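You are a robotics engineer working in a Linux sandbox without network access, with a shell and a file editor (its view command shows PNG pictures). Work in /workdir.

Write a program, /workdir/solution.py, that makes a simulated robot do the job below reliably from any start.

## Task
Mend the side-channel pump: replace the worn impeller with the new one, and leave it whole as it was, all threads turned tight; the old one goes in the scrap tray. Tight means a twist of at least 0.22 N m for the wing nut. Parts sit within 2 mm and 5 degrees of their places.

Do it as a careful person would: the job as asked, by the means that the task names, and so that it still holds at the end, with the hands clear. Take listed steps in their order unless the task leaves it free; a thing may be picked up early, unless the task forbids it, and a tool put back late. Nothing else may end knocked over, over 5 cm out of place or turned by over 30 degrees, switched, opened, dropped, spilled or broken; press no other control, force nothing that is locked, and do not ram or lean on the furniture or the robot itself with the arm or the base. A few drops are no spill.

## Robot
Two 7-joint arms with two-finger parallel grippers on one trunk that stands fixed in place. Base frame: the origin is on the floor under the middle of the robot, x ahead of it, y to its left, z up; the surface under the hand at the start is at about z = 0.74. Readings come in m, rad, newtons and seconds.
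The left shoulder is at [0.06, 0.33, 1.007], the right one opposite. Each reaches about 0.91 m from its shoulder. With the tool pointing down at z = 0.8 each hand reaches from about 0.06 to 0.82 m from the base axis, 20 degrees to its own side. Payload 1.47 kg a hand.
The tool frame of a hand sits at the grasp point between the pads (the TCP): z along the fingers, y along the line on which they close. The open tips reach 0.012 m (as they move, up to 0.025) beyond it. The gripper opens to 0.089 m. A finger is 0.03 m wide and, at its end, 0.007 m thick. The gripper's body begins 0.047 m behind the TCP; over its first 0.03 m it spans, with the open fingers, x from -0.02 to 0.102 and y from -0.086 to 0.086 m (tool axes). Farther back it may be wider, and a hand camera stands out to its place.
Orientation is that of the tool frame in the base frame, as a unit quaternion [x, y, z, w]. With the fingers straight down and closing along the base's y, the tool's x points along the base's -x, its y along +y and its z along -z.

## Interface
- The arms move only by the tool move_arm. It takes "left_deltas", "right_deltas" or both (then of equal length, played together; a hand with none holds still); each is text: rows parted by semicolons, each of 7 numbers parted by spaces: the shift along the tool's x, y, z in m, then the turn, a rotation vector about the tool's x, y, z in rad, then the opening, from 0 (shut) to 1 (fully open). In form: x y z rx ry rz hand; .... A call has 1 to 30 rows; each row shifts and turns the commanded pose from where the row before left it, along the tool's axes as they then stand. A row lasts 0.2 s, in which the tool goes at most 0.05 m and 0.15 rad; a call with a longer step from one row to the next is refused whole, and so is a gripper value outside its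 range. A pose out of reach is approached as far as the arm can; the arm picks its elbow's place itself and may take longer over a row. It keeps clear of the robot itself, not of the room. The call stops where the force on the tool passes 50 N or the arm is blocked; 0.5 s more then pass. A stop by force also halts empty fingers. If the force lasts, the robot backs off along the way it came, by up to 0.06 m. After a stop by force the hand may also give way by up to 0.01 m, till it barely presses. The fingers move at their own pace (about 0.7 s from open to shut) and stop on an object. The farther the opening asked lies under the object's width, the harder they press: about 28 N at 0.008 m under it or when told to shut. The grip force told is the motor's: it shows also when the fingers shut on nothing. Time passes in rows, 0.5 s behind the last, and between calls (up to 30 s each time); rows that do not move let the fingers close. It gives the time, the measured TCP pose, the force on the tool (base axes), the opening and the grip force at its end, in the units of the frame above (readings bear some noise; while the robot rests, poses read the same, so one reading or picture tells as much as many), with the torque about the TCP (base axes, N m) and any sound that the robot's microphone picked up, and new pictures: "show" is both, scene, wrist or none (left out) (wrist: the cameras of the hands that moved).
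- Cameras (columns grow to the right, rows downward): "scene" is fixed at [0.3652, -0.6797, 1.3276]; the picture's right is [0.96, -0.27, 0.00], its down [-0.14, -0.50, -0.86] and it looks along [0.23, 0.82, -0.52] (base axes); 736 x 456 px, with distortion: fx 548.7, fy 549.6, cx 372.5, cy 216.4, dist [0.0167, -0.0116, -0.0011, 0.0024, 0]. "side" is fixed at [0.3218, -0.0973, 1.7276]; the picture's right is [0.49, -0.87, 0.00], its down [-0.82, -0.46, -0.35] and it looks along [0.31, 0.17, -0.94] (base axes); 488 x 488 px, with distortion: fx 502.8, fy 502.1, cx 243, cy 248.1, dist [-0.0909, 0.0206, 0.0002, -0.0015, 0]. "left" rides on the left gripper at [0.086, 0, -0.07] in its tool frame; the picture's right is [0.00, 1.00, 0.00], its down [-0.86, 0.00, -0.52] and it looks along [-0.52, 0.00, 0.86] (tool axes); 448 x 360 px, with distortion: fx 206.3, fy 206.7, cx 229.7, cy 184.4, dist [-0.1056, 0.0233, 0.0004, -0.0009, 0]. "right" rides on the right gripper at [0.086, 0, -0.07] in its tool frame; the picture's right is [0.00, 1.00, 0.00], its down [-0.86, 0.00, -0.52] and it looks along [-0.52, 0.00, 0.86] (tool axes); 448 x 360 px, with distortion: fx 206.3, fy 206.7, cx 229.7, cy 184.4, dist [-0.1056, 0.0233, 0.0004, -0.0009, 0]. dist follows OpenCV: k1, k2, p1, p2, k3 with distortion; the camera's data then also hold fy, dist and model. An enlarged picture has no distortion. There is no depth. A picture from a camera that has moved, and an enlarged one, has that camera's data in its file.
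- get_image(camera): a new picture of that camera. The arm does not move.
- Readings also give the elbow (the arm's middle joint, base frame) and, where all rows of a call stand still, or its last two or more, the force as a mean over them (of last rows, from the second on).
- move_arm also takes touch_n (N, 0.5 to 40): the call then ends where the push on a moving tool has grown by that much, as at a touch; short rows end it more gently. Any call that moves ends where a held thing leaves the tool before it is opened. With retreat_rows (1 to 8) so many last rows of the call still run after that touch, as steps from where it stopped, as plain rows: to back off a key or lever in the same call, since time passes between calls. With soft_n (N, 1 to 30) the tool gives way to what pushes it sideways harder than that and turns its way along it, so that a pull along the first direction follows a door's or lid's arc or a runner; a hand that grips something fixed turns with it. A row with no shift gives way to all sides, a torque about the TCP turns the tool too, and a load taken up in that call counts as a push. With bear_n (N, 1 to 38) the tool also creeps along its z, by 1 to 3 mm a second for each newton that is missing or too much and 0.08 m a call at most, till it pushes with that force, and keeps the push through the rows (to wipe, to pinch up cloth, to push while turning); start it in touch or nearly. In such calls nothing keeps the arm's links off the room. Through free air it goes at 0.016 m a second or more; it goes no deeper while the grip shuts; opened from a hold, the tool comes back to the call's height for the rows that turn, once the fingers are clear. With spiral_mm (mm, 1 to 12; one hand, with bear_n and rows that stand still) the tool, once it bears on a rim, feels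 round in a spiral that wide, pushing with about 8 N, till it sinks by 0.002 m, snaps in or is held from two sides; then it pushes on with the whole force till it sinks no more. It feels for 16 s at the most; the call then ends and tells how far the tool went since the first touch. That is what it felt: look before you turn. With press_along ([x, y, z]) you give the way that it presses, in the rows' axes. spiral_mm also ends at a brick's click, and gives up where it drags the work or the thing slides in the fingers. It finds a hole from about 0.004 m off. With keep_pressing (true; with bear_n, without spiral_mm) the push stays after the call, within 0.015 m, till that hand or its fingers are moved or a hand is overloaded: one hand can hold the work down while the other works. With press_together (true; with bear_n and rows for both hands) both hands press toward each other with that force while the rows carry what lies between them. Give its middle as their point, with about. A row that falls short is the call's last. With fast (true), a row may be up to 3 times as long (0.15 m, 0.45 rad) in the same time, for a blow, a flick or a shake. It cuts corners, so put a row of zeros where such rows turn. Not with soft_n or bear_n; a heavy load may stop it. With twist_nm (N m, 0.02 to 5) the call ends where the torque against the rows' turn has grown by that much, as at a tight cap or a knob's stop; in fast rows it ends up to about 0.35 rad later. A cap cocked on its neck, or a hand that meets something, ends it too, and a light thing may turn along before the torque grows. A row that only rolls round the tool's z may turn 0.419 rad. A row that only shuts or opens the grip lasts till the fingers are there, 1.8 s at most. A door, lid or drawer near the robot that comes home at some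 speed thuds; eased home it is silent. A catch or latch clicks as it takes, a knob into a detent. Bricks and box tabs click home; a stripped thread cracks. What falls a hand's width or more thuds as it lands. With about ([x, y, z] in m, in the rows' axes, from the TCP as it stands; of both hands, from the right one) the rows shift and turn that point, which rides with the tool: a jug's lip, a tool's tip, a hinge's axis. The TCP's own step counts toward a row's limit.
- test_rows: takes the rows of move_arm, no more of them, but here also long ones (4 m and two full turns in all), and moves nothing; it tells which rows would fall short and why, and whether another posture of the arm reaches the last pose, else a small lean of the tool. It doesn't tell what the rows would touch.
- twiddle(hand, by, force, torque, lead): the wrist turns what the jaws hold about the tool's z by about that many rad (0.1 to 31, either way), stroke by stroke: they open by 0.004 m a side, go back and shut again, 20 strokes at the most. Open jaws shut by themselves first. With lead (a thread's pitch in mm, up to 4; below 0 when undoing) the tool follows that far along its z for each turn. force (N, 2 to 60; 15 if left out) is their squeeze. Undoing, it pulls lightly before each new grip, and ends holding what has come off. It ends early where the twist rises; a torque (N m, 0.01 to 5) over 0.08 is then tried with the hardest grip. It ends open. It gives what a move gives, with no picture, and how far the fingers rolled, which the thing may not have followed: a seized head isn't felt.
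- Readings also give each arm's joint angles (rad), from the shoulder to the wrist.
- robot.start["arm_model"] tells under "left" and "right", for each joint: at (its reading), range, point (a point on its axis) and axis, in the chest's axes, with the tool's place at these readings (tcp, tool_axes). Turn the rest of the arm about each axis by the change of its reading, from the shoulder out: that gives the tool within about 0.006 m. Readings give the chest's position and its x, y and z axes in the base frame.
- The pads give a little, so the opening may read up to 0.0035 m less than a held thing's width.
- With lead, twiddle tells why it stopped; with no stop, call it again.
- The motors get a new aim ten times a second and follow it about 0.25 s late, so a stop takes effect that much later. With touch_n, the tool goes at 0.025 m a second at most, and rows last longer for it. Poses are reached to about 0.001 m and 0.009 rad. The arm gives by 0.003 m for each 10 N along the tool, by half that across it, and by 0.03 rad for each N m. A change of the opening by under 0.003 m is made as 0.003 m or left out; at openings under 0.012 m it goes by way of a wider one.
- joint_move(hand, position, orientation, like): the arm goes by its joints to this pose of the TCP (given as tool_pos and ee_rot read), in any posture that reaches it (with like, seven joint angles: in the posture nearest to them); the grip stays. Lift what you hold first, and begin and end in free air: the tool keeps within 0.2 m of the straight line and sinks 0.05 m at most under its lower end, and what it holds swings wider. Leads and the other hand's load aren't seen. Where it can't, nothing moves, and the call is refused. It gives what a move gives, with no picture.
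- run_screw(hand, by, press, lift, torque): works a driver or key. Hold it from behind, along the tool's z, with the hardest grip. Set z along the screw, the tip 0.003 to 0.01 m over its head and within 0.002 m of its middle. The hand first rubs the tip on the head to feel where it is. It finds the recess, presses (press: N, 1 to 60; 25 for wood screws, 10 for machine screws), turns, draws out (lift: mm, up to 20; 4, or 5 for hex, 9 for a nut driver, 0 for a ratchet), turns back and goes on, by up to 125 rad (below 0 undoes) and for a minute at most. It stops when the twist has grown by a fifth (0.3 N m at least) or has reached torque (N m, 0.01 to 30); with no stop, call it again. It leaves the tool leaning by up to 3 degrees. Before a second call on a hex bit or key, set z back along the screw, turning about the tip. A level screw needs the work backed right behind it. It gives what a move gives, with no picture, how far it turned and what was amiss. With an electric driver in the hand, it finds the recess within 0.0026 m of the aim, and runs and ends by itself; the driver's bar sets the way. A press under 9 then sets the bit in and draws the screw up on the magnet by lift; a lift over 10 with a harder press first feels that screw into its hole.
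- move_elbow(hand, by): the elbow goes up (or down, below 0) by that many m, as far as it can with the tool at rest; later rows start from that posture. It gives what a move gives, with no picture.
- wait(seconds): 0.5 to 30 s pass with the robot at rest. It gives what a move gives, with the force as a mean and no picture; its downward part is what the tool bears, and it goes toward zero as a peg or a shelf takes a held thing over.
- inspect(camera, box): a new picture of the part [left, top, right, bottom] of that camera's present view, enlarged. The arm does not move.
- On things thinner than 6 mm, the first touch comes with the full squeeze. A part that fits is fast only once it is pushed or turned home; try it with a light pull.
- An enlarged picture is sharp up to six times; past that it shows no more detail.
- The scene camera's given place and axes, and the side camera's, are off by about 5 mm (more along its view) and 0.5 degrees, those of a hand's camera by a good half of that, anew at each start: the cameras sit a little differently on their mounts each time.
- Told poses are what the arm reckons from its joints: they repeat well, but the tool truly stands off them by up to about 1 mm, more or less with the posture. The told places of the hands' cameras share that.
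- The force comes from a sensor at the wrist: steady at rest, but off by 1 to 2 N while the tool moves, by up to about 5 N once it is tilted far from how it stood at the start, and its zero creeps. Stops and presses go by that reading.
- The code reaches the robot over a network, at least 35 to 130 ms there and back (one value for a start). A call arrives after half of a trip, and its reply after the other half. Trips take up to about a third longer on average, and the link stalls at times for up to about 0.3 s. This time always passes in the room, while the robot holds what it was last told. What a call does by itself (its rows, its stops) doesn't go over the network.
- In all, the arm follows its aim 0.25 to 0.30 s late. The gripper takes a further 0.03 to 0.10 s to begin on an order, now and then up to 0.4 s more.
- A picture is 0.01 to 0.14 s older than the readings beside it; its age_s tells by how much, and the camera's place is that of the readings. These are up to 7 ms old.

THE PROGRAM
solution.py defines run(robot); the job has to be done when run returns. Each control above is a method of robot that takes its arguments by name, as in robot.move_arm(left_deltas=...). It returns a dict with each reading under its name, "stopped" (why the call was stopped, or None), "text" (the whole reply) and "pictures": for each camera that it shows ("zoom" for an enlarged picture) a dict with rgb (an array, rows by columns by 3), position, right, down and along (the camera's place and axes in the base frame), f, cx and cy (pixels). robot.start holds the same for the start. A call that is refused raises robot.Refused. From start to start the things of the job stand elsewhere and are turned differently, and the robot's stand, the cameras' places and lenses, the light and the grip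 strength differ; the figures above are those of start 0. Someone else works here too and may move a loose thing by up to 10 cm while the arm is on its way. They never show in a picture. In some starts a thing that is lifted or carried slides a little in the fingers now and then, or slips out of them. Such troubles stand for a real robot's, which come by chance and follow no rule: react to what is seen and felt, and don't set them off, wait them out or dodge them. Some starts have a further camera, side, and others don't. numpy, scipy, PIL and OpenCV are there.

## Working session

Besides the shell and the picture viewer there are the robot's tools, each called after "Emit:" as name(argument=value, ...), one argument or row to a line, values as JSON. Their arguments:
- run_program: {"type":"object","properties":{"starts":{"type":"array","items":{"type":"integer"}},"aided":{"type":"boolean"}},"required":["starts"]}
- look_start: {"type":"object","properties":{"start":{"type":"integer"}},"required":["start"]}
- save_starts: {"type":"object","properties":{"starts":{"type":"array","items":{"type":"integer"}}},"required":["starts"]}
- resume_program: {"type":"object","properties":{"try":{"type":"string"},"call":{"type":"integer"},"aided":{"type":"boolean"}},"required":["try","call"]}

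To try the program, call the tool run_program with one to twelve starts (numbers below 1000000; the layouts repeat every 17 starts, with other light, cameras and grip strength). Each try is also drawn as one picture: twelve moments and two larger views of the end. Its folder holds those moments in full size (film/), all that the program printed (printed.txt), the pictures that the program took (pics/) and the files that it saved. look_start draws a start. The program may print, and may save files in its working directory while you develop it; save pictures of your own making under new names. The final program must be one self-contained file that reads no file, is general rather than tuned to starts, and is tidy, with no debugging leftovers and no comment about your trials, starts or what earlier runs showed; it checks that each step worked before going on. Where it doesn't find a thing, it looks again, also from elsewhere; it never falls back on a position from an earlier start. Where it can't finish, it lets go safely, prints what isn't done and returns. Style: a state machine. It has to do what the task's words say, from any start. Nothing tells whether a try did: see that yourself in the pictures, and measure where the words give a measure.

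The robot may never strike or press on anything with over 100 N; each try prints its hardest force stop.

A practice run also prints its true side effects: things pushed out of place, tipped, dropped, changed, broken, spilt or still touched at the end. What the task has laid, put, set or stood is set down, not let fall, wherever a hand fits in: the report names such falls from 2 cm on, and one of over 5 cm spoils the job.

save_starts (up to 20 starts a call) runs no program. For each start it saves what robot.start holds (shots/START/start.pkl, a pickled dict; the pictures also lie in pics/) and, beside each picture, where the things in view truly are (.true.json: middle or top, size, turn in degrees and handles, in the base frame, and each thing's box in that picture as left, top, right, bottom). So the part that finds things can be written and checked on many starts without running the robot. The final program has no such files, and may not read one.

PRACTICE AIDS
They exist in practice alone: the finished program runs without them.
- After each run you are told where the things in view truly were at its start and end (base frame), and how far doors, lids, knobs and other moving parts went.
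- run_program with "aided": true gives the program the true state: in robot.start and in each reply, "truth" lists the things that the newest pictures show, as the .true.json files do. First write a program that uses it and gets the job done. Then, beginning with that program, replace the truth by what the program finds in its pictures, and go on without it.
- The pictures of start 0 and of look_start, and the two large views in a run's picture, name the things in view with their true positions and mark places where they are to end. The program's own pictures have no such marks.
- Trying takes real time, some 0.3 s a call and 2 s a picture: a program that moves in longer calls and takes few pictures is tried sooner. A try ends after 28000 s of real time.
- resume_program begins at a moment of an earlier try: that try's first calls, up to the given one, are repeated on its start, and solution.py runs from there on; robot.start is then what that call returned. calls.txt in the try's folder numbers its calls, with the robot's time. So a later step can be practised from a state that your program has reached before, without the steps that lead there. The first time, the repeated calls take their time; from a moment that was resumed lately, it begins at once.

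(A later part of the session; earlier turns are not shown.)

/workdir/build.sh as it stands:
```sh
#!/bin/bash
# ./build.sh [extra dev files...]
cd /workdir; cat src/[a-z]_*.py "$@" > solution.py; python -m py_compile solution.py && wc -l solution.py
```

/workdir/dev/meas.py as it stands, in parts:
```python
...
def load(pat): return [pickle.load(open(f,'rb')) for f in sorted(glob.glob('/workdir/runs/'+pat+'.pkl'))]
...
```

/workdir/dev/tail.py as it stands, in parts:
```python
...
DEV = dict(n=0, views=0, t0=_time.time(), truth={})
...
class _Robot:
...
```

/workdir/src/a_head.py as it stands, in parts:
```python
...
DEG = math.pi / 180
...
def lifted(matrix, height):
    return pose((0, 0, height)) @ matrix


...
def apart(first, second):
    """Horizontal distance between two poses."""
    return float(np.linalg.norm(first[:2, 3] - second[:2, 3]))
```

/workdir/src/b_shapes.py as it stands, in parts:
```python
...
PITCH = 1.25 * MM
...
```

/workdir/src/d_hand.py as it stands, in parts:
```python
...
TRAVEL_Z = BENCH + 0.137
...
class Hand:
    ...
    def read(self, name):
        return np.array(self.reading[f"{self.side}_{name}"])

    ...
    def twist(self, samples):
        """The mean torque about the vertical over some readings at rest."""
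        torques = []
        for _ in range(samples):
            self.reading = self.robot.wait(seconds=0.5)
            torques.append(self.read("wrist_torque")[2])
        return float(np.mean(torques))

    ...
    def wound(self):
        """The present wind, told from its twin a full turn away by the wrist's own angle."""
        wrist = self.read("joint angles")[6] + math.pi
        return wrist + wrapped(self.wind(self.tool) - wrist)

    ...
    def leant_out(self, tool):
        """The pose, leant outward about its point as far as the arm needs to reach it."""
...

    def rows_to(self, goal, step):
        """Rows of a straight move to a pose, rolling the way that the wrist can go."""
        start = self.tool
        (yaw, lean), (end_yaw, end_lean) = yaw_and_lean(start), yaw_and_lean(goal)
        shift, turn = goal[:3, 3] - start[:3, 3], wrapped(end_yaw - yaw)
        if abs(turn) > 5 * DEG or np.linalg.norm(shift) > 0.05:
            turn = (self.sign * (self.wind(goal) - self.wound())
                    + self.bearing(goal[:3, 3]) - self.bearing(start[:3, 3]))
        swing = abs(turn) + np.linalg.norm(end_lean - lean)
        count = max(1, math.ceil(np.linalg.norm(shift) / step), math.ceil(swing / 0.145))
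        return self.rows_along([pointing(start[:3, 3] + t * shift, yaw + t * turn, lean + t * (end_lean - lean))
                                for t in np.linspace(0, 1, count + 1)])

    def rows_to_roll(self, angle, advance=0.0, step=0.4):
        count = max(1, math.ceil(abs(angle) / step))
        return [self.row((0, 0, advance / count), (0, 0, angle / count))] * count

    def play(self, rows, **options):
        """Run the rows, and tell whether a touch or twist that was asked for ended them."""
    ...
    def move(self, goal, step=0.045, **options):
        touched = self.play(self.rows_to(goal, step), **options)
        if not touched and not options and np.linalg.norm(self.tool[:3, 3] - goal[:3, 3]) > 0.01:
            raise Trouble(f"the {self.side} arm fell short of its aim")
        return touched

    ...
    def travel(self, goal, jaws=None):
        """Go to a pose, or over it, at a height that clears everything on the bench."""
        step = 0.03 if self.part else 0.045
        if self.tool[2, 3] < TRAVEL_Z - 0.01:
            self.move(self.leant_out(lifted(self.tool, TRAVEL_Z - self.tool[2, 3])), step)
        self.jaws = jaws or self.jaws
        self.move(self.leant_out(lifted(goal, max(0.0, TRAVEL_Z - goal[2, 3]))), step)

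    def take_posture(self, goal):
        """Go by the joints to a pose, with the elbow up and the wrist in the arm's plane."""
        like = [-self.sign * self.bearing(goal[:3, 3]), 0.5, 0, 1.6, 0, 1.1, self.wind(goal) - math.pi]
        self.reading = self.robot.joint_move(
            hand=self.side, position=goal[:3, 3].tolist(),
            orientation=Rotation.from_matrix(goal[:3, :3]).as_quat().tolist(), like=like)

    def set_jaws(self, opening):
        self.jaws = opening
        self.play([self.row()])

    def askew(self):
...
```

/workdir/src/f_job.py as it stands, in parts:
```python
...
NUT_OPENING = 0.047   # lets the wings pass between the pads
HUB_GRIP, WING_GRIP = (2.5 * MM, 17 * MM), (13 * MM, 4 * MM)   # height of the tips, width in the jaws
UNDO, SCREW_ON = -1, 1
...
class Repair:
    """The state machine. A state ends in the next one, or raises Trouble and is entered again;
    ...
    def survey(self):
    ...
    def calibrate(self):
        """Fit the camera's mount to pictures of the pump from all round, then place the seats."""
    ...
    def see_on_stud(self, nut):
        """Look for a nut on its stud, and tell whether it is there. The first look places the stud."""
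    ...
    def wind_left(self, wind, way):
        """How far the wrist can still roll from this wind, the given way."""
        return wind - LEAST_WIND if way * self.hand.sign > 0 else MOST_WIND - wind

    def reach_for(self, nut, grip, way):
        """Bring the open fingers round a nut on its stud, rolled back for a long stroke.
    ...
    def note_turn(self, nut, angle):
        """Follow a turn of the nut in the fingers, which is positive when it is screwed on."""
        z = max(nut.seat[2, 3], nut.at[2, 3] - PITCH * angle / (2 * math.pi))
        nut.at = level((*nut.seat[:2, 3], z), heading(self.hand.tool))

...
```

View /workdir/runs/014_start0/film.png

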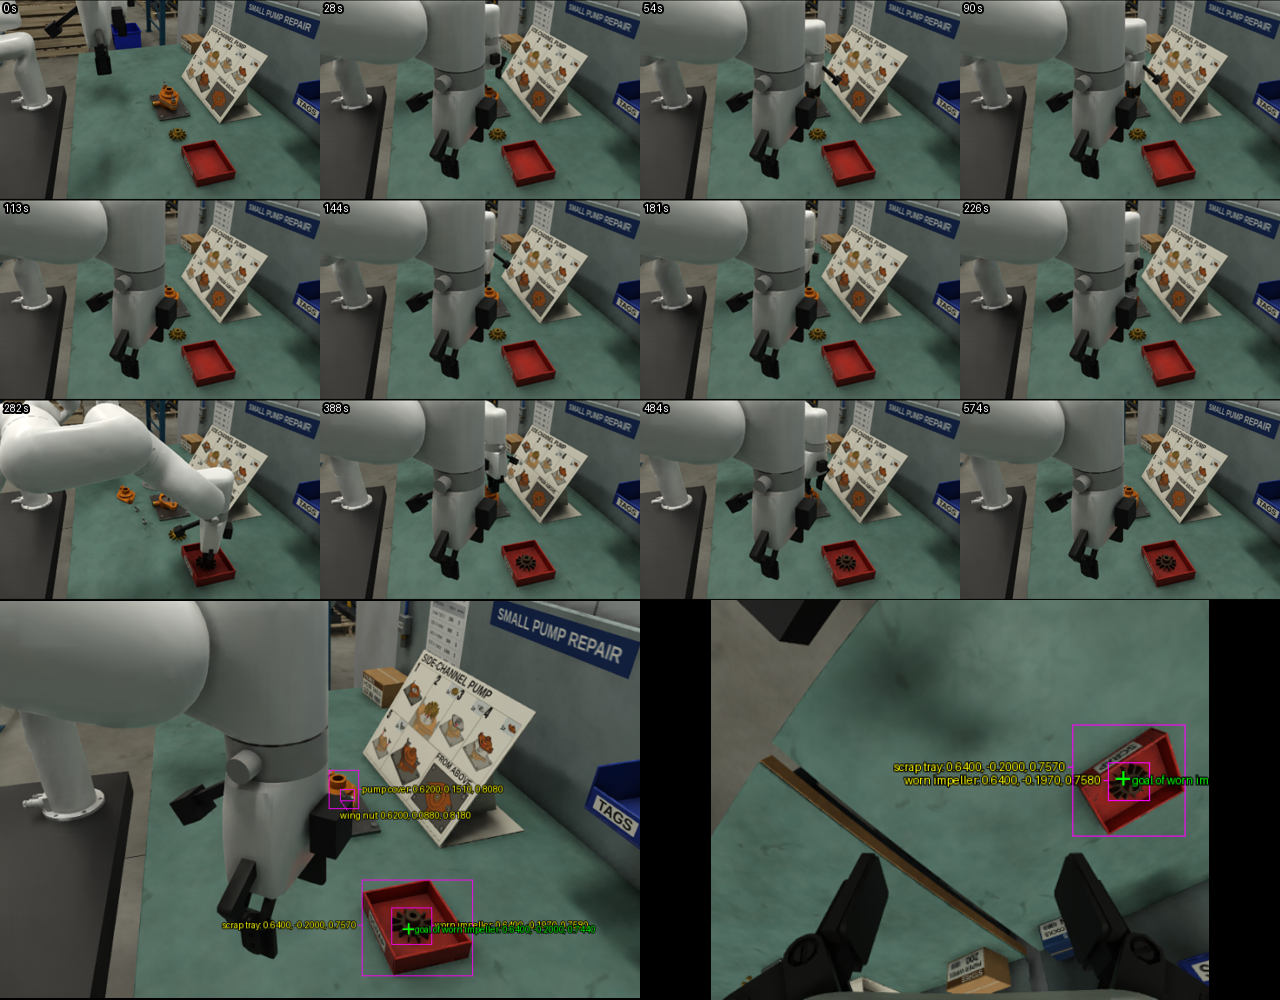

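```bash
cd /workdir && f=runs/014_start0/printed.txt; sed -n '22,47p;84,86p;201,222p' $f | cut -c1-190; sed -n '303,320p;340,357p' $f | cut -c1-170; grep "IN HAND" $f; grep "match v.*NUT" $f | head -12
```

```text
== calibrate call 13 t=13.2 real 25
    #14 16.0 l travel<hover n1 p[614.8 148.2 945.7] u35.2 l0.4 F[-0.1  0.1  0. ] Tz0.0 w88.9 
   view 8 #15 left calibrate<run j[ 0.2   0.41  0.15  1.57 -0.07  1.18 -2.48]
    #16 17.2 l travel<hover n2 p[615.8 150.  877.8] u35.1 l0.3 F[-0.1  0.1  0.7] Tz-0.01 w88.9 
   view 9 #17 left calibrate<run j[ 0.19  0.47  0.15  1.68 -0.08  1.   -2.48]
    #18 20.4 l travel<hover n11 p[615.3 150.2 876.4] u124.6 l0.3 F[-0.4  0.4 -0.1] Tz-0.01 w88.9 
   view 10 #19 left calibrate<run j[ 0.41  0.47 -0.12  1.68  0.07  0.99 -1.01]
    #20 23.4 l travel<hover n11 p[615.3 150.1 877.1] u215.2 l0.2 F[-0.6  0.7  0.3] Tz-0.01 w88.9 
   view 11 #21 left calibrate<run j[ 0.61  0.49 -0.35  1.68  0.2   1.01  0.49]
    #22 24.9 l travel<hover n2 p[615.9 150.1 947.4] u215.0 l0.3 F[-0.4  0.2  0.2] Tz0.0 w88.9 
   view 12 #23 left calibrate<run j[ 0.61  0.42 -0.36  1.57  0.15  1.18  0.52]
    #24 27.9 l travel<hover n11 p[615.4 149.6 877.2] u305.0 l0.1 F[0.  0.2 0.3] Tz0.0 w88.9 
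   view 13 #25 left calibrate<run j[ 0.81  0.55 -0.61  1.67  0.35  1.04  1.96]
     match v8 CLOSED_PUMP [618.8 151.4 739.9] y0.2 t0.1 = 0.68
     match v9 CLOSED_PUMP [618.8 151.4 739.9] y0.2 t0.1 = 0.59
     match v10 CLOSED_PUMP [618.8 151.4 739.9] y0.2 t0.1 = 0.65
     match v11 CLOSED_PUMP [618.8 151.4 739.9] y0.2 t0.1 = 0.66
     match v12 CLOSED_PUMP [618.8 151.4 739.9] y0.2 t0.1 = 0.70
     match v13 CLOSED_PUMP [618.8 151.4 739.9] y0.2 t0.1 = 0.61
   MOUNT [ 1.96 -0.01 -0.91  2.29  1.42 -1.96] [618.8 151.4 740. ] y0.2 t0.0
done: measure the pump and the hand's camera
== undo_nuts call 25 t=27.9 real 48
    #26 30.6 l travel<hover n2 p[617.8  88.8 877.1] u325.2 l0.3 F[-0.2  0.   0.1] Tz0.0 w88.9 
   view 14 #27 left see_on_stud<take_nut_off j[ 0.9   0.64 -0.65  1.54  0.42  1.1   2.28]
     match v14 NUT_SHAPE [619.4  89.5 808. ] y90.0 t0.0 = 0.82
    #28 34.1 l reach_for<stroke n11 p[618.3  89.4 876.4] u112.8 l0.4 F[-0.5  0.1 -0.1] Tz0.01 w46.9 
   view 15 #63 left see_on_stud<take_nut_off j[ 0.85  0.56 -0.78  1.73  0.44  1.04  2.25]
     match v15 NUT_SHAPE [619.3 213.7 808. ] y89.9 t0.0 = 0.80
    #64 118.2 l reach_for<stroke n11 p[618.2 213.2 877.8] u101.3 l0.2 F[ 0.  -0.1 -0.1] Tz0.01 w46.9 
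== fit_new call 155 t=284.6 real 385
    #156 287.2 r travel<rest n7 p[ 419.2 -360.8 1009.6] u35.0 l0.3 F[-0.3  0.6 -0.1] Tz0.0 w88.4 
    #157 289.4 l travel<hover n8 p[620.  152.7 875.9] u35.2 l0.3 F[0.4 0.1 0.4] Tz0.01 w88.9 
   view 23 #158 left measure_shaft<fit_new j[ 2.53 -1.37 -1.47  1.57 -1.37  1.68 -1.86]
     match v23 SHAFT_SHAPE [619.6 151.  740. ] y0.2 t0.0 = 0.89
    #159 291.4 l travel<hover n5 p[595.5 -44.4 878.8] u35.1 l0.5 F[ 0.1 -0.2  0.4] Tz0.01 w88.9 
   view 24 #160 left sight<locate j[ 3.06 -1.35 -1.54  1.19 -1.38  1.67 -2.01]
     match v24 IMPELLER_SHAPE [596.1 -43.2 741.5] y9.7 t0.2 = 0.77
     like v24 new impeller [596.1 -43.2 741.5] y9.7 t0.2 = 0.77 (m 0.77 share 0.76 tint [ 0.46 -0.94]) [([0.596, -0.044, 0.754], -140.0, 0)]
    #161 293.3 l travel<take n1 p[595.9 -43.1 878.6] u35.1 l0.5 F[-0.2 -0.1  0.6] Tz0.0 w43.6 
    #162 294.5 l take<bring n3 p[596.5 -42.9 800.7] u34.5 l0.1 F[-0.5  0.   0.7] Tz0.0 w43.6 
    #163 295.9 l take<bring n4 p[596.7 -43.2 781.2] u34.5 l0.1 F[-0.3 -0.1  0.8] Tz0.01 w43.6 
    #164 297.1 l set_jaws<take n1 p[596.6 -43.3 781.3] u34.5 l0.0 F[-0.39 -0.18  0.77] Tz0.0 w23.5 
      ! 165 move_arm ['left hand out of reach, approached as far as the arm can: row 4 (row 4: joint 1 at its end (1 is at the shoulder); short by 0.012 m and 0.0 rad)']
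    #165 298.5 l travel<insert n4 p[597.6 -42.1 865.3] u34.9 l0.2 F[-0.3  0.  -1.6] Tz-0.01 w23.5 
trouble: the left arm fell short of its aim
    #166 299.6 l travel<set_down n1 p[599.4 -39.9 876.9] u34.8 l0.1 F[-0.2 -0.1 -1.6] Tz0.0 w23.5 
    #167 302.1 l travel<set_down n10 p[403.9 148.7 876.7] u35.1 l0.3 F[-0.3 -0.2 -1.4] Tz0.01 w23.5 
    #168 303.4 l set_down<park n3 p[405.2 150.7 823.6] u34.8 l0.3 F[-0.4 -0.1 -1.4] Tz0.01 w23.5 
      ! 169 move_arm ["stopped in row 11 (left hand): the force on the tool changed by as much as was asked; the commanded pose now lies on the row's line, as far along as t"]
    #169 306.2 l set_down<park n11 p[404.4 149.  780.3] u35.1 l0.5 F[-0.3 -0.1 -1.7] Tz0.01 w23.5 STOP
    #170 307.2 l set_jaws<set_down n1 p[404.9 150.  780.5] u34.9 l0.5 F[-0.27 -0.17 -0.04] Tz0.01 w44.0 
== run_nuts_on call 220 t=369.6 real 490
    #221 371.4 l travel<hover n4 p[480.3 150.4 877. ] u35.0 l0.6 F[-0.5  0.2  0.7] Tz0.02 w88.9 
   view 34 #222 left sight<locate j[ 2.24 -1.35 -1.36  2.12 -1.28  1.62 -1.69]
     match v34 NUT_SHAPE [479.2 151.7 741.5] y110.8 t0.1 = 0.76
     like v34 wing nut [479.2 151.7 741.5] y110.8 t0.1 = 0.76 (m 0.76 share 0.60 tint [0.18 0.05]) [([0.495, 0.059, 0.75], 101.0, 0), ([0.48, 0.15, 0.75], 111.0, 0)]
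    #224 379.8 l travel<take n34 p[481.4 149.8 876.8] u313.8 l0.4 F[-0.2 -0.1  0.7] Tz0.01 w36.7 
    #225 381.0 l take<bring n3 p[479.6 151.7 793.8] u313.5 l0.2 F[-0.3 -0.2  0.6] Tz0.01 w36.7 
    #226 382.8 l take<bring n6 p[479.8 152.3 767.3] u313.9 l0.1 F[-0.2  0.   0.8] Tz0.01 w36.7 
    #227 384.0 l set_jaws<take n1 p[479.8 152.3 767.2] u313.9 l0.1 F[-0.15  0.08  0.78] Tz0.01 w16.7 
    #228 385.4 l travel<start_thread n4 p[479.1 152.3 877.2] u313.9 l0.1 F[-0.1  0.1  0.5] Tz0.02 w16.7 
    #229 388.4 l travel<start_thread n12 p[619.8  88.8 876.5] u220.1 l0.5 F[-0.1 -0.2  0.4] Tz0.01 w16.7 
   view 35 #230 left measure_in_hand<check_hold j[ 2.73 -1.03 -1.84  1.48 -1.01  1.39  1.23]
     match v35 NUT_SHAPE [619.3  89.5 849.5] y-164.4 t0.2 = 0.20
     match v35 NUT_SHAPE [617.7  88.7 850.8] y-172.6 t0.2 = 0.76
     IN HAND True wing nut [-2.18 -0.36 25.66] askew 0.3
    #231 389.7 l settle<line_up n2 p[621.4  89.9 845.1] u228.8 l0.2 F[-0.2 -0.2  0.5] Tz0.01 w16.7 
    #232 390.5 l settle<line_up n1 p[621.4  90.1 845.1] u229.4 l0.2 F[-0.3 -0.1  0.6] Tz0.02 w16.7 
      ! 233 move_arm ["stopped in row 3 (left hand): the force on the tool changed by as much as was asked; the commanded pose now lies on the row's line, as far along as
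    #252 450.6 l stroke<run_nut_on n10 p[621.4  88.4 838.6] u20.0 l0.3 F[ 5.  -1.7  0.6] Tz0.04 w16.7 
    #253 453.8 l reach_for<stroke n9 p[619.3  89.7 838.7] u200.4 l0.2 F[0.2 0.4 0.2] Tz0.0 w46.9 
    #254 456.8 l stroke<run_nut_on n10 p[620.7  88.5 836.8] u19.8 l0.4 F[ 2.9 -1.8  0.6] Tz0.03 w16.7 
    #255 459.6 l reach_for<stroke n9 p[619.6  88.6 836.8] u199.9 l0.3 F[0.2 0.2 0.7] Tz0.0 w46.9 
      ! 256 move_arm ['stopped in row 9 (left hand): the torque grew by the amount asked; the commanded pose is now the measured one']
    #256 463.7 l stroke<run_nut_on n10 p[621.2  89.4 836.8] u62.4 l0.1 F[ 0.5 -1.   0.8] Tz-0.03 w16.7 STOP
    #257 464.8 l set_jaws<run_nut_on n1 p[621.2  89.4 836.8] u62.5 l0.1 F[-0.1  -0.11  0.72] Tz0.01 w46.9 
    #258 465.6 l travel<hover n1 p[621.6  90.  877.2] u62.5 l0.3 F[0.  0.2 0.5] Tz0.01 w46.9 
    #259 466.9 l travel<hover n4 p[618.8  88.9 877.4] u34.8 l0.2 F[-0.1  0.2  1. ] Tz0.0 w88.9 
   view 36 #260 left see_on_stud<run_nut_on j[ 2.69 -1.21 -1.64  1.47 -1.21  1.54 -1.94]
     match v36 NUT_SHAPE [619.4  89.4 810. ] y39.6 t0.0 = 0.84
trouble: a wing nut isn't down on the cover
== run_nuts_on call 260 t=466.9 real 638
    #261 468.0 l travel<hover n1 p[619.1  90.1 877.1] u35.2 l0.0 F[-0.1  0.1  0.8] Tz0.0 w88.9 
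   view 37 #262 left see_on_stud<run_nut_on j[ 2.69 -1.22 -1.64  1.47 -1.21  1.54 -1.93]
     match v37 NUT_SHAPE [619.4  89.3 809.8] y39.6 t0.1 = 0.84
    #263 471.5 l reach_for<stroke n11 p[619.   89.9 876.3] u243.1 l0.2 F[0.1 0.3 1.1] Tz0.01 w46.4 
    #264 472.8 l reach_for<stroke n3 p[619.5  88.6 837.6] u243.0 l0.2 F[-0.1  0.   0.6] Tz0.02 w46.4 
     IN HAND True new impeller [-0.4   0.86 40.03] askew 0.3
     IN HAND True port plate [-0.56  0.58 32.22] askew 0.1
     IN HAND True cover [ 0.78  0.29 44.57] askew 0.5
     IN HAND True wing nut [-2.18 -0.36 25.66] askew 0.3
     match v14 NUT_SHAPE [619.4  89.5 808. ] y90.0 t0.0 = 0.82
     match v15 NUT_SHAPE [619.3 213.7 808. ] y89.9 t0.0 = 0.80
     match v34 NUT_SHAPE [479.2 151.7 741.5] y110.8 t0.1 = 0.76
     match v35 NUT_SHAPE [619.3  89.5 849.5] y-164.4 t0.2 = 0.20
     match v35 NUT_SHAPE [617.7  88.7 850.8] y-172.6 t0.2 = 0.76
     match v36 NUT_SHAPE [619.4  89.4 810. ] y39.6 t0.0 = 0.84
     match v37 NUT_SHAPE [619.4  89.3 809.8] y39.6 t0.1 = 0.84
     match v38 NUT_SHAPE [619.4  89.3 809.4] y109.3 t0.1 = 0.79
     match v39 NUT_SHAPE [619.5  89.6 810.7] y107.0 t0.0 = 0.42
     match v40 NUT_SHAPE [619.8  90.1 810.8] y-70.8 t0.5 = 0.79
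     match v41 NUT_SHAPE [619.6  90.3 810.9] y109.3 t0.5 = 0.79
     match v42 NUT_SHAPE [619.4  89.5 858.3] y116.5 t0.0 = 0.04
```

```bash
cd /workdir
python - <<'E'
import pickle
s=pickle.load(open('shots/0/start.pkl','rb'))
for j in s['arm_model']['left']['joints'] if 'joints' in s['arm_model']['left'] else s['arm_model']['left']: print(j)
E
python - <<'E'
s=open('/workdir/src/d_hand.py').read()
s=s.replace('''    def rows_to(self, goal, step):
        """Rows of a straight move to a pose, rolling the way that the wrist can go."""''','''    def rows_to(self, goal, step):
        """Rows of a straight move to a pose, rolling the way that the wrist can go."""''')
s=s.replace('''        self.jaws = jaws or self.jaws
        self.move(self.leant_out(lifted(goal, max(0.0, TRAVEL_Z - goal[2, 3]))), step)
''','''        self.jaws = jaws or self.jaws
        goal = self.leant_out(lifted(goal, max(0.0, TRAVEL_Z - goal[2, 3])))
        roll = self.sign * (self.wound() - self.wind(goal))
        if abs(roll) > 1.5 + 3 * apart(goal, self.tool):
            self.play(self.rows_to_roll(roll, step=0.25 if self.part else 0.4))
        self.raise_elbow()
        self.move(goal, step)
        self.raise_elbow()

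    def raise_elbow(self):
        """Undo the sideways creep of the elbow that comes with rolling the wrist."""
        if abs(self.read("joint angles")[2]) > 0.3:
            self.reading = self.robot.move_elbow(hand=self.side, by=0.2)
''')
open('/workdir/src/d_hand.py','w').write(s)
E
cat > tmp/exp.py <<'E'

def run(robot):
    global STOP_AT
    r = _Robot(robot); rep = Repair(r); STOP_AT = 'undo_nuts'
    rep.survey(); rep.calibrate()
    hand, nut = rep.hand, rep.bench.nuts[0]
    rep.see_on_stud(rep.bench.nuts[1]); rep.see_on_stud(nut)
    def breakaway():
        rows, wind = rep.reach_for(nut, WING_GRIP, UNDO); hand.play(rows)
        for i in range(9):
            hand.play(hand.rows_to_roll(-2.5*DEG)); hand.twist(2)
        rep.note_turn(nut, 0); hand.set_jaws(NUT_OPENING)
    def stroke(grip, deg, step, **o):
        rows, wind = rep.reach_for(nut, grip, np.sign(deg)); a = np.sign(deg) * min(abs(deg)*DEG, rep.wind_left(wind, np.sign(deg)))
        print('  STROKE', a/DEG, 'from', wind/DEG)
        try: s = hand.play(rows + hand.rows_to_roll(a, PITCH*a/2/math.pi, step), **o)
        except Trouble as t: print(t)
        rep.note_turn(nut, hand.sign*(wind-hand.wound()))
    def tight():
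        rows, wind = rep.reach_for(nut, WING_GRIP, SCREW_ON); hand.play(rows)
        hand.play(hand.rows_to_roll(90*DEG, step=0.06), twist_nm=0.15)
        for i in range(8):
            hand.play(hand.rows_to_roll(3*DEG))
            if hand.twist(3) > 0.4: break
        rep.note_turn(nut, 0); hand.set_jaws(NUT_OPENING)
    def see():
        hand.set_jaws(NUT_OPENING); rep.see_on_stud(nut); print('   TRUTH', [(x['centre'], x['yaw']) for x in DEV['truth'] if 'nut' in x['name']])
    print('BREAKAWAY initial'); breakaway(); stroke(WING_GRIP, -60, 0.4); see()
    print('TIGHT'); tight(); see(); print('BREAKAWAY'); breakaway(); see()
    print('HUB 170'); stroke(HUB_GRIP, 170, 0.4, twist_nm=0.15, touch_n=20); see()
    print('HUB 170 on tight'); stroke(HUB_GRIP, 170, 0.4, twist_nm=0.15, touch_n=20); see()
    print('BREAKAWAY'); breakaway(); see()
    print('HUB 200'); stroke(HUB_GRIP, 200, 0.15, twist_nm=0.15, touch_n=20); see()
E
./build.sh dev/tail.py tmp/exp.py
```

```text
at
range
point
axis
slides
tcp
tool_axes
1483 solution.py
```

Emit:
run_program(
  starts=[0],
  aided=true,
)

```text
start 0: the program ran to its end; ended at 253 s after 223 calls; force stops 0; side effects: none; picture: runs/015_start0/film.png
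truly, at the start (base frame, m): new impeller middle [0.596, -0.044, 0.754], turned -140.0 degrees; port plate middle [0.62, 0.15, 0.793], turned -90.0 degrees; pump cover middle [0.62, 0.15, 0.808], turned -90.0 degrees; wing nut middle [0.62, 0.212, 0.818], turned -90.0 degrees; wing nut middle [0.62, 0.088, 0.818], turned -90.0 degrees; worn impeller middle [0.62, 0.15, 0.784], turned -90.0 degrees; scrap tray top [0.64, -0.2, 0.744], turned 90.0 degrees; scrap tray middle [0.64, -0.2, 0.757], turned -90.0 degrees
truly, at the end (base frame, m): new impeller middle [0.596, -0.044, 0.754], turned -140.0 degrees; port plate middle [0.62, 0.15, 0.793], turned -90.0 degrees; pump cover middle [0.62, 0.15, 0.808], turned -90.0 degrees; wing nut middle [0.62, 0.212, 0.818], turned -90.0 degrees; wing nut middle [0.62, 0.088, 0.818], turned -168.0 degrees; worn impeller middle [0.62, 0.15, 0.784], turned -90.0 degrees; scrap tray top [0.64, -0.2, 0.744], turned 90.0 degrees; leaflet middle [0.865, 0.191, 0.873], turned -88.0 degrees; scrap tray middle [0.64, -0.2, 0.757], turned -90.0 degrees
96 220.2 l breakaway<run n1 p[618.8  88.9 844.1] u41.4 l0.3 F[ 0.3 -2.1  0.6] Tz-0.92 w8.8 
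     twist 2 -0.840
    #199 223.3 l breakaway<run n1 p[618.8  88.9 844.1] u44.1 l0.4 F[ 0.4 -3.4  0.4] Tz-0.89 w9.7 
     twist 2 -0.850
    #202 226.2 l breakaway<run n1 p[618.9  88.8 844.2] u46.7 l0.5 F[-0.4 -2.6  0.6] Tz-0.91 w10.3 
     twist 2 -0.840
    #205 229.1 l breakaway<run n1 p[619.1  88.9 844.3] u49.1 l0.5 F[-1.4 -2.5  0.8] Tz-0.95 w11.2 
     twist 2 -0.825
    #208 232.4 l set_jaws<breakaway n1 p[618.8  89.3 844.4] u50.8 l0.2 F[-0.19 -0.89  0.15] Tz0.0 w46.9 
    #209 233.2 l set_jaws<see n1 p[618.8  89.2 844.3] u50.7 l0.2 F[-0.15  0.04  0.39] Tz0.0 w46.9 
    #210 234.1 l travel<hover n1 p[618.5  89.3 876.8] u50.9 l0.3 F[0.  0.  0.5] Tz0.0 w46.9 
      ! 211 move_elbow ['left hand out of reach, approached as far as the arm can: row 1']
    #212 236.0 l travel<hover n2 p[619.3  89.  877.7] u34.9 l0.2 F[0.  0.4 0.1] Tz0.0 w88.9 
      ! 213 move_elbow ['left hand out of reach, approached as far as the arm can: row 1']
   view 21 #214 left see_on_stud<see j[ 0.08  0.59  0.42  1.54 -0.26  1.06 -2.37]
     match v21 NUT_SHAPE [618.8  89.  807.5] y-167.4 t0.1 = 0.79
   TRUTH [([0.62, 0.212, 0.818], -90.0), ([0.62, 0.088, 0.818], -167.0)]
HUB 200
    #215 240.1 l reach_for<stroke n9 p[619.2  89.5 877.5] u215.9 l0.3 F[-0.7 -0.2  0.6] Tz0.0 w47.3 
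    #216 241.3 l reach_for<stroke n3 p[619.1  88.9 834.5] u215.8 l0.3 F[-0.3  0.1  0.6] Tz0.02 w47.3 
  STROKE 195.95458039813238 from 215.95458039813238
      ! 217 move_arm ["stopped in row 11 (left hand): the force on the tool changed by as much as was asked; the commanded pose now lies on the row's line, as far along as t"]
    #217 245.0 l stroke<run n25 p[630.   83.2 836.8] u155.4 l2.4 F[14.8 -5.7  0.6] Tz0.5 w26.0 STOP
    #218 246.4 l set_jaws<see n1 p[629.2  83.7 836.9] u155.2 l2.4 F[ 0.19 -0.33  0.32] Tz0.0 w46.9 
    #219 247.2 l travel<hover n1 p[624.   83.6 874. ] u154.4 l1.3 F[-0.5  0.3 -0.4] Tz0.01 w46.9 
    #220 249.8 l travel<hover n6 p[624.2  83.  875.3] u35.1 l1.0 F[-0.3  0.1  0.4] Tz0.0 w88.9 
      ! 221 move_elbow ['left hand out of reach, approached as far as the arm can: row 1']
    #222 252.6 l travel<hover n1 p[618.8  90.8 876.3] u34.7 l0.5 F[-0.2  0.   0.4] Tz0.0 w88.9 
   view 22 #223 left see_on_stud<see j[ 0.3   0.55  0.13  1.56 -0.08  1.03 -2.49]
     match v22 NUT_SHAPE [618.8  89.1 807.6] y-168.2 t0.0 = 0.77
   TRUTH [([0.62, 0.212, 0.818], -90.0), ([0.62, 0.088, 0.818], -168.0)]
```

```bash
cd /workdir && sed -n '/== calibrate/,$p' runs/015_start0/printed.txt | grep -v "travel<hover" | cut -c1-150 | sed 's/the commanded pose.*//'
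```

```text
== calibrate call 15 t=14.9 real 22
   view 8 #17 left calibrate<run j[ 0.19  0.4   0.15  1.57 -0.07  1.17 -2.49]
   view 9 #19 left calibrate<run j[ 0.19  0.47  0.15  1.68 -0.08  1.   -2.48]
   view 10 #22 left calibrate<run j[ 0.41  0.47 -0.12  1.68  0.07  1.   -1.01]
      ! 24 move_elbow ['left hand out of reach, approached as far as the arm can: row 1']
      ! 26 move_elbow ['left hand out of reach, approached as far as the arm can: row 1']
   view 11 #27 left calibrate<run j[ 0.61  0.49 -0.35  1.68  0.19  1.01  0.48]
      ! 28 move_elbow ['left hand out of reach, approached as far as the arm can: row 1']
      ! 30 move_elbow ['left hand out of reach, approached as far as the arm can: row 1']
   view 12 #31 left calibrate<run j[ 0.61  0.42 -0.36  1.57  0.16  1.18  0.52]
      ! 33 move_elbow ['left hand out of reach, approached as far as the arm can: row 1']
      ! 35 move_elbow ['left hand out of reach, approached as far as the arm can: row 1']
   view 13 #36 left calibrate<run j[ 0.64  0.49 -0.39  1.68  0.21  1.01  2.04]
     match v8 CLOSED_PUMP [618.7 151.4 739.9] y-0.1 t0.2 = 0.69
     match v9 CLOSED_PUMP [618.7 151.4 739.9] y-0.1 t0.2 = 0.67
     match v10 CLOSED_PUMP [618.7 151.4 739.9] y-0.1 t0.2 = 0.69
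     match v11 CLOSED_PUMP [618.7 151.4 739.9] y-0.1 t0.2 = 0.68
     match v12 CLOSED_PUMP [618.7 151.4 739.9] y-0.1 t0.2 = 0.72
     match v13 CLOSED_PUMP [618.7 151.4 739.9] y-0.1 t0.2 = 0.67
   MOUNT [ 2.03 -0.37 -1.04  0.68  0.01  1.08] [618.7 151.4 740. ] y-0.1 t0.0
      ! 37 move_elbow ['left hand out of reach, approached as far as the arm can: row 1']
      ! 39 move_elbow ['left hand out of reach, approached as far as the arm can: row 1']
   view 14 #40 left see_on_stud<run j[ 0.33  0.43 -0.13  1.74  0.06  0.98  2.49]
     match v14 NUT_SHAPE [618.7 213.5 808. ] y89.8 t0.0 = 0.79
   view 15 #42 left see_on_stud<run j[ 0.45  0.55 -0.06  1.54  0.04  1.05  2.51]
     match v15 NUT_SHAPE [618.8  89.3 808. ] y89.9 t0.0 = 0.80
BREAKAWAY initial
    #43 43.5 l reach_for<breakaway n11 p[619.5  89.8 877.1] u112.9 l0.2 F[0.  0.3 0.5] Tz0.0 w47.3 
    #44 44.6 l reach_for<breakaway n3 p[619.3  88.7 845.5] u113.3 l0.4 F[-0.5  0.   0.5] Tz-0.01 w47.3 
    #45 46.0 l breakaway<run n2 p[619.5  90.  845.8] u113.4 l0.2 F[1.8 1.8 0.6] Tz0.01 w4.0 
    #46 46.9 l breakaway<run n1 p[619.4  90.  845.8] u115.5 l0.5 F[3.3 1.2 0.1] Tz-0.1 w4.0 
     twist 2 -0.045
    #49 49.8 l breakaway<run n1 p[619.3  90.  845.8] u118.2 l0.4 F[3.3 0.9 0.1] Tz-0.08 w4.0 
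     twist 2 -0.045
    #52 52.9 l breakaway<run n1 p[619.3  90.  845.9] u120.6 l0.3 F[3.1 1.1 0. ] Tz-0.02 w4.0 
     twist 2 -0.030
    #55 55.8 l breakaway<run n1 p[619.1  90.  845.9] u123.2 l0.7 F[ 2.8  1.2 -0.1] Tz-0.06 w4.0 
     twist 2 -0.035
    #58 58.7 l breakaway<run n1 p[619.2  90.  845.9] u125.6 l0.2 F[3.1 1.4 0. ] Tz-0.05 w4.0 
     twist 2 -0.030
    #61 61.6 l breakaway<run n1 p[619.1  90.  845.9] u128.0 l0.3 F[0.5 2.5 0.4] Tz-0.04 w4.0 
     twist 2 -0.030
    #64 64.5 l breakaway<run n1 p[619.   89.9 845.9] u130.7 l0.3 F[0.2 2.9 0.6] Tz-0.04 w4.0 
     twist 2 -0.030
    #67 67.4 l breakaway<run n1 p[619.   89.9 845.9] u133.2 l0.4 F[0.4 2.3 0.2] Tz-0.03 w4.0 
     twist 2 -0.030
    #70 70.3 l breakaway<run n1 p[618.8  90.1 845.9] u135.8 l0.3 F[0.2 1.3 0.1] Tz-0.03 w4.0 
     twist 2 -0.025
    #73 73.6 l set_jaws<breakaway n1 p[618.9  90.  846. ] u135.8 l0.3 F[0.05 0.2  0.06] Tz-0.01 w46.9 
    #74 74.6 l reach_for<stroke n2 p[618.8  90.  846. ] u135.8 l0.3 F[0.1 0.2 0.1] Tz0.0 w46.9 
  STROKE -59.99999999999999 from 135.89442725809081
    #75 77.4 l stroke<run n5 p[618.6  89.  844.8] u195.9 l0.2 F[ 0.2 -0.4 -0.1] Tz0.01 w4.0 
    #76 79.4 l set_jaws<see n1 p[618.   89.4 845.3] u195.9 l0.2 F[ 0.02  0.09 -0.21] Tz-0.01 w46.9 
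   view 16 #80 left see_on_stud<see j[ 0.48  0.55 -0.09  1.55  0.05  1.04  2.5 ]
     match v16 NUT_SHAPE [619.   89.3 807.7] y-7.7 t0.0 = 0.86
   TRUTH [([0.62, 0.212, 0.818], -90.0), ([0.62, 0.088, 0.818], -8.0)]
TIGHT
    #81 85.6 l reach_for<tight n7 p[618.7  90.  876.5] u195.2 l0.3 F[0.1 0.4 0. ] Tz-0.01 w47.3 
    #82 86.8 l reach_for<tight n3 p[618.   88.8 845.2] u195.9 l0.3 F[-0.4  0.1  0.1] Tz0.0 w47.3 
    #83 88.2 l tight<run n2 p[619.7  89.  845.2] u195.8 l0.1 F[ 0.1 -0.4  0. ] Tz-0.01 w4.0 
      ! 84 move_arm ['stopped in row 26 (left hand): the torque grew by the amount asked; 
    #84 94.9 l tight<run n27 p[619.4  88.8 844.9] u112.0 l0.3 F[ 0.  -1.5  0.2] Tz-0.13 w4.0 STOP
    #85 95.7 l tight<run n1 p[619.4  88.8 844.9] u109.5 l0.2 F[-0.3 -0.6  0.2] Tz0.14 w4.0 
     twist 3 0.083
    #89 99.7 l tight<run n1 p[619.4  88.8 844.9] u106.7 l0.2 F[-1.   0.7  1.5] Tz0.18 w4.0 
     twist 3 0.123
    #93 103.6 l tight<run n1 p[619.4  88.8 844.9] u103.8 l0.3 F[ 0.2 -1.4  0.1] Tz0.15 w4.0 
     twist 3 0.113
    #97 107.6 l tight<run n1 p[619.4  88.8 844.9] u100.8 l0.2 F[-0.9  0.1  0.7] Tz0.23 w4.0 
     twist 3 0.133
    #101 111.5 l tight<run n1 p[619.4  88.8 844.8] u97.5 l0.3 F[-0.3 -0.5  0.3] Tz0.24 w4.0 
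     twist 3 0.177
    #105 115.5 l tight<run n1 p[619.4  88.8 844.8] u94.8 l0.3 F[-0.3  0.2  0.2] Tz0.33 w4.4 
     twist 3 0.220
    #109 119.5 l tight<run n1 p[619.4  88.8 844.8] u91.9 l0.3 F[-0.6 -0.5  0.1] Tz0.32 w4.4 
     twist 3 0.220
    #113 123.4 l tight<run n1 p[619.4  88.8 844.8] u88.8 l0.5 F[0.5 0.3 0.1] Tz0.44 w4.4 
     twist 3 0.293
    #117 127.8 l set_jaws<tight n1 p[619.4  88.8 844.8] u88.2 l0.5 F[0.1  0.07 0.07] Tz0.0 w46.9 
    #118 128.6 l set_jaws<see n1 p[619.4  88.8 844.8] u88.2 l0.5 F[0.03 0.09 0.09] Tz0.0 w46.9 
      ! 120 move_elbow ['left hand out of reach, approached as far as the arm can: row 1']
      ! 122 move_elbow ['left hand out of reach, approached as far as the arm can: row 1']
   view 17 #123 left see_on_stud<see j[ 0.17  0.57  0.3   1.55 -0.18  1.05 -2.42]
     match v17 NUT_SHAPE [618.8  89.2 807.5] y65.2 t0.0 = 0.81
   TRUTH [([0.62, 0.212, 0.818], -90.0), ([0.62, 0.088, 0.818], -115.0)]
BREAKAWAY
    #124 135.7 l reach_for<breakaway n4 p[619.   89.8 877.1] u88.8 l0.2 F[0.  0.2 0. ] Tz0.0 w46.9 
    #125 136.9 l reach_for<breakaway n3 p[618.8  89.5 844.9] u88.1 l0.2 F[0.  0.1 0.3] Tz0.01 w46.9 
    #126 138.3 l breakaway<run n2 p[619.2  88.8 845. ] u88.7 l0.5 F[ 3.1 -0.6  0.3] Tz0.1 w4.0 
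    #127 139.1 l breakaway<run n1 p[619.3  88.8 845.1] u90.5 l0.3 F[ 2.5 -0.7  0.5] Tz-0.36 w4.4 
     twist 2 -0.175
    #130 142.0 l breakaway<run n1 p[619.2  88.8 845.1] u93.1 l0.6 F[ 3.2 -1.7  0.2] Tz-0.3 w4.0 
     twist 2 -0.205
    #133 145.1 l breakaway<run n1 p[619.3  88.7 845.1] u95.5 l0.4 F[ 2.8 -1.3  0.3] Tz-0.24 w4.0 
     twist 2 -0.140
    #136 148.0 l breakaway<run n1 p[619.3  88.7 845.1] u98.1 l0.2 F[ 3.6 -1.   0.3] Tz-0.2 w4.0 
     twist 2 -0.105
    #139 150.9 l breakaway<run n1 p[619.2  88.7 845.2] u100.6 l0.5 F[ 3.2 -1.7  0.2] Tz-0.23 w4.0 
     twist 2 -0.065
    #142 153.8 l breakaway<run n1 p[619.2  88.7 845.2] u103.2 l0.5 F[ 3.7 -1.   0.3] Tz-0.15 w4.0 
     twist 2 -0.100
    #145 156.7 l breakaway<run n1 p[619.3  88.7 845.2] u105.6 l0.3 F[ 3.3 -0.9  0.2] Tz-0.18 w4.0 
     twist 2 -0.075
    #148 159.6 l breakaway<run n1 p[619.4  88.7 845.2] u108.4 l0.2 F[ 3.2 -0.7  0.3] Tz-0.16 w4.0 
     twist 2 -0.075
    #151 162.5 l breakaway<run n1 p[619.4  88.8 845.2] u111.1 l0.4 F[ 3.5 -1.6  0.3] Tz-0.12 w4.0 
     twist 2 -0.065
    #154 165.8 l set_jaws<breakaway n1 p[618.8  89.  845. ] u111.1 l0.3 F[ 0.39 -0.2   0.15] Tz0.0 w46.4 
    #155 166.6 l set_jaws<see n1 p[618.7  89.  845. ] u111.1 l0.3 F[-0.04  0.04  0.3 ] Tz0.0 w46.4 
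      ! 158 move_elbow ['left hand out of reach, approached as far as the arm can: row 1']
   view 18 #159 left see_on_stud<see j[ 0.14  0.57  0.34  1.55 -0.2   1.05 -2.4 ]
     match v18 NUT_SHAPE [618.8  89.2 807.5] y87.4 t0.0 = 0.78
   TRUTH [([0.62, 0.212, 0.818], -90.0), ([0.62, 0.088, 0.818], -92.0)]
HUB 170
    #160 175.2 l reach_for<stroke n13 p[619.8  90.  875.7] u290.3 l0.1 F[-0.2 -0.3  0.4] Tz-0.01 w46.9 
    #161 176.3 l reach_for<stroke n3 p[617.9  88.6 835.5] u290.8 l0.4 F[-0.3  0.1  0.4] Tz0.01 w46.9 
  STROKE 170.0 from 290.71136021953447
    #162 179.8 l stroke<run n10 p[619.4  89.9 833.6] u121.1 l0.4 F[1.4 1.4 0.2] Tz0.28 w38.7 
    #163 180.8 l set_jaws<see n1 p[619.4  89.5 833.9] u120.6 l0.4 F[ 0.22  0.5  -0.19] Tz0.0 w47.3 
      ! 166 move_elbow ['left hand out of reach, approached as far as the arm can: row 1']
   view 19 #167 left see_on_stud<see j[ 0.11  0.58  0.38  1.54 -0.24  1.07 -2.39]
     match v19 NUT_SHAPE [618.8  89.3 807.5] y-175.0 t0.0 = 0.78
   TRUTH [([0.62, 0.212, 0.818], -90.0), ([0.62, 0.088, 0.818], -175.0)]
HUB 170 on tight
    #168 190.0 l reach_for<stroke n9 p[618.7  88.4 878. ] u208.4 l0.2 F[-0.2  0.2  0.3] Tz0.0 w47.3 
    #169 191.2 l reach_for<stroke n3 p[619.3  89.8 836. ] u208.1 l0.2 F[0.2 0.2 0.4] Tz-0.01 w47.3 
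  STROKE 170.0 from 208.29877603059668
      ! 170 move_arm ["stopped in row 7 (left hand): the force on the tool changed by as much as was asked; 
    #170 193.6 l stroke<run n10 p[608.8  97.2 832.3] u144.8 l1.1 F[-13.2   5.1   4.7] Tz0.2 w26.4 STOP
    #171 195.4 l set_jaws<see n1 p[608.6  97.  832.4] u145.0 l1.3 F[-0.07  0.08  0.3 ] Tz0.0 w46.9 
      ! 174 move_elbow ['left hand out of reach, approached as far as the arm can: row 1']
      ! 176 move_elbow ['left hand out of reach, approached as far as the arm can: row 1']
   view 20 #177 left see_on_stud<see j[ 0.08  0.59  0.41  1.54 -0.25  1.06 -2.38]
     match v20 NUT_SHAPE [618.8  89.2 807.2] y-175.1 t0.0 = 0.79
   TRUTH [([0.62, 0.212, 0.818], -90.0), ([0.62, 0.088, 0.818], -175.0)]
BREAKAWAY
    #178 202.1 l reach_for<breakaway n2 p[619.1  89.  877.3] u28.1 l0.4 F[-0.1  0.   0.3] Tz0.0 w47.3 
    #179 203.3 l reach_for<breakaway n3 p[619.   89.3 845.1] u28.2 l0.3 F[ 0.2 -0.1  0.7] Tz0.01 w47.3 
    #180 204.9 l breakaway<run n2 p[618.7  88.9 843.6] u28.4 l0.3 F[ 0.2 -2.2  0.5] Tz0.16 w4.0 
    #181 205.7 l breakaway<run n1 p[618.7  88.9 843.6] u29.4 l0.4 F[-1.4 -1.8  0.5] Tz-0.61 w4.4 
     twist 2 -0.535
    #184 208.6 l breakaway<run n1 p[618.7  89.  843.7] u31.8 l0.5 F[-1.2 -2.4  0.5] Tz-0.74 w5.3 
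     twist 2 -0.755
    #187 211.5 l breakaway<run n1 p[618.7  88.9 843.8] u34.5 l0.4 F[-0.5 -2.5  0.4] Tz-0.79 w6.4 
     twist 2 -0.770
    #190 214.4 l breakaway<run n1 p[618.6  88.9 843.9] u36.6 l0.4 F[ 0.6 -3.3  0.5] Tz-0.82 w7.3 
     twist 2 -0.830
    #193 217.3 l breakaway<run n1 p[618.7  88.9 844. ] u39.2 l0.5 F[-1.2 -2.6  0.6] Tz-0.93 w7.9 
     twist 2 -0.850
    #196 220.2 l breakaway<run n1 p[618.8  88.9 844.1] u41.4 l0.3 F[ 0.3 -2.1  0.6] Tz-0.92 w8.8 
     twist 2 -0.840
    #199 223.3 l breakaway<run n1 p[618.8  88.9 844.1] u44.1 l0.4 F[ 0.4 -3.4  0.4] Tz-0.89 w9.7 
     twist 2 -0.850
    #202 226.2 l breakaway<run n1 p[618.9  88.8 844.2] u46.7 l0.5 F[-0.4 -2.6  0.6] Tz-0.91 w10.3 
     twist 2 -0.840
    #205 229.1 l breakaway<run n1 p[619.1  88.9 844.3] u49.1 l0.5 F[-1.4 -2.5  0.8] Tz-0.95 w11.2 
     twist 2 -0.825
    #208 232.4 l set_jaws<breakaway n1 p[618.8  89.3 844.4] u50.8 l0.2 F[-0.19 -0.89  0.15] Tz0.0 w46.9 
    #209 233.2 l set_jaws<see n1 p[618.8  89.2 844.3] u50.7 l0.2 F[-0.15  0.04  0.39] Tz0.0 w46.9 
      ! 211 move_elbow ['left hand out of reach, approached as far as the arm can: row 1']
      ! 213 move_elbow ['left hand out of reach, approached as far as the arm can: row 1']
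   view 21 #214 left see_on_stud<see j[ 0.08  0.59  0.42  1.54 -0.26  1.06 -2.37]
     match v21 NUT_SHAPE [618.8  89.  807.5] y-167.4 t0.1 = 0.79
   TRUTH [([0.62, 0.212, 0.818], -90.0), ([0.62, 0.088, 0.818], -167.0)]
HUB 200
    #215 240.1 l reach_for<stroke n9 p[619.2  89.5 877.5] u215.9 l0.3 F[-0.7 -0.2  0.6] Tz0.0 w47.3 
    #216 241.3 l reach_for<stroke n3 p[619.1  88.9 834.5] u215.8 l0.3 F[-0.3  0.1  0.6] Tz0.02 w47.3 
  STROKE 195.95458039813238 from 215.95458039813238
      ! 217 move_arm ["stopped in row 11 (left hand): the force on the tool changed by as much as was asked; 
    #217 245.0 l stroke<run n25 p[630.   83.2 836.8] u155.4 l2.4 F[14.8 -5.7  0.6] Tz0.5 w26.0 STOP
    #218 246.4 l set_jaws<see n1 p[629.2  83.7 836.9] u155.2 l2.4 F[ 0.19 -0.33  0.32] Tz0.0 w46.9 
      ! 221 move_elbow ['left hand out of reach, approached as far as the arm can: row 1']
   view 22 #223 left see_on_stud<see j[ 0.3   0.55  0.13  1.56 -0.08  1.03 -2.49]
     match v22 NUT_SHAPE [618.8  89.1 807.6] y-168.2 t0.0 = 0.77
   TRUTH [([0.62, 0.212, 0.818], -90.0), ([0.62, 0.088, 0.818], -168.0)]
```

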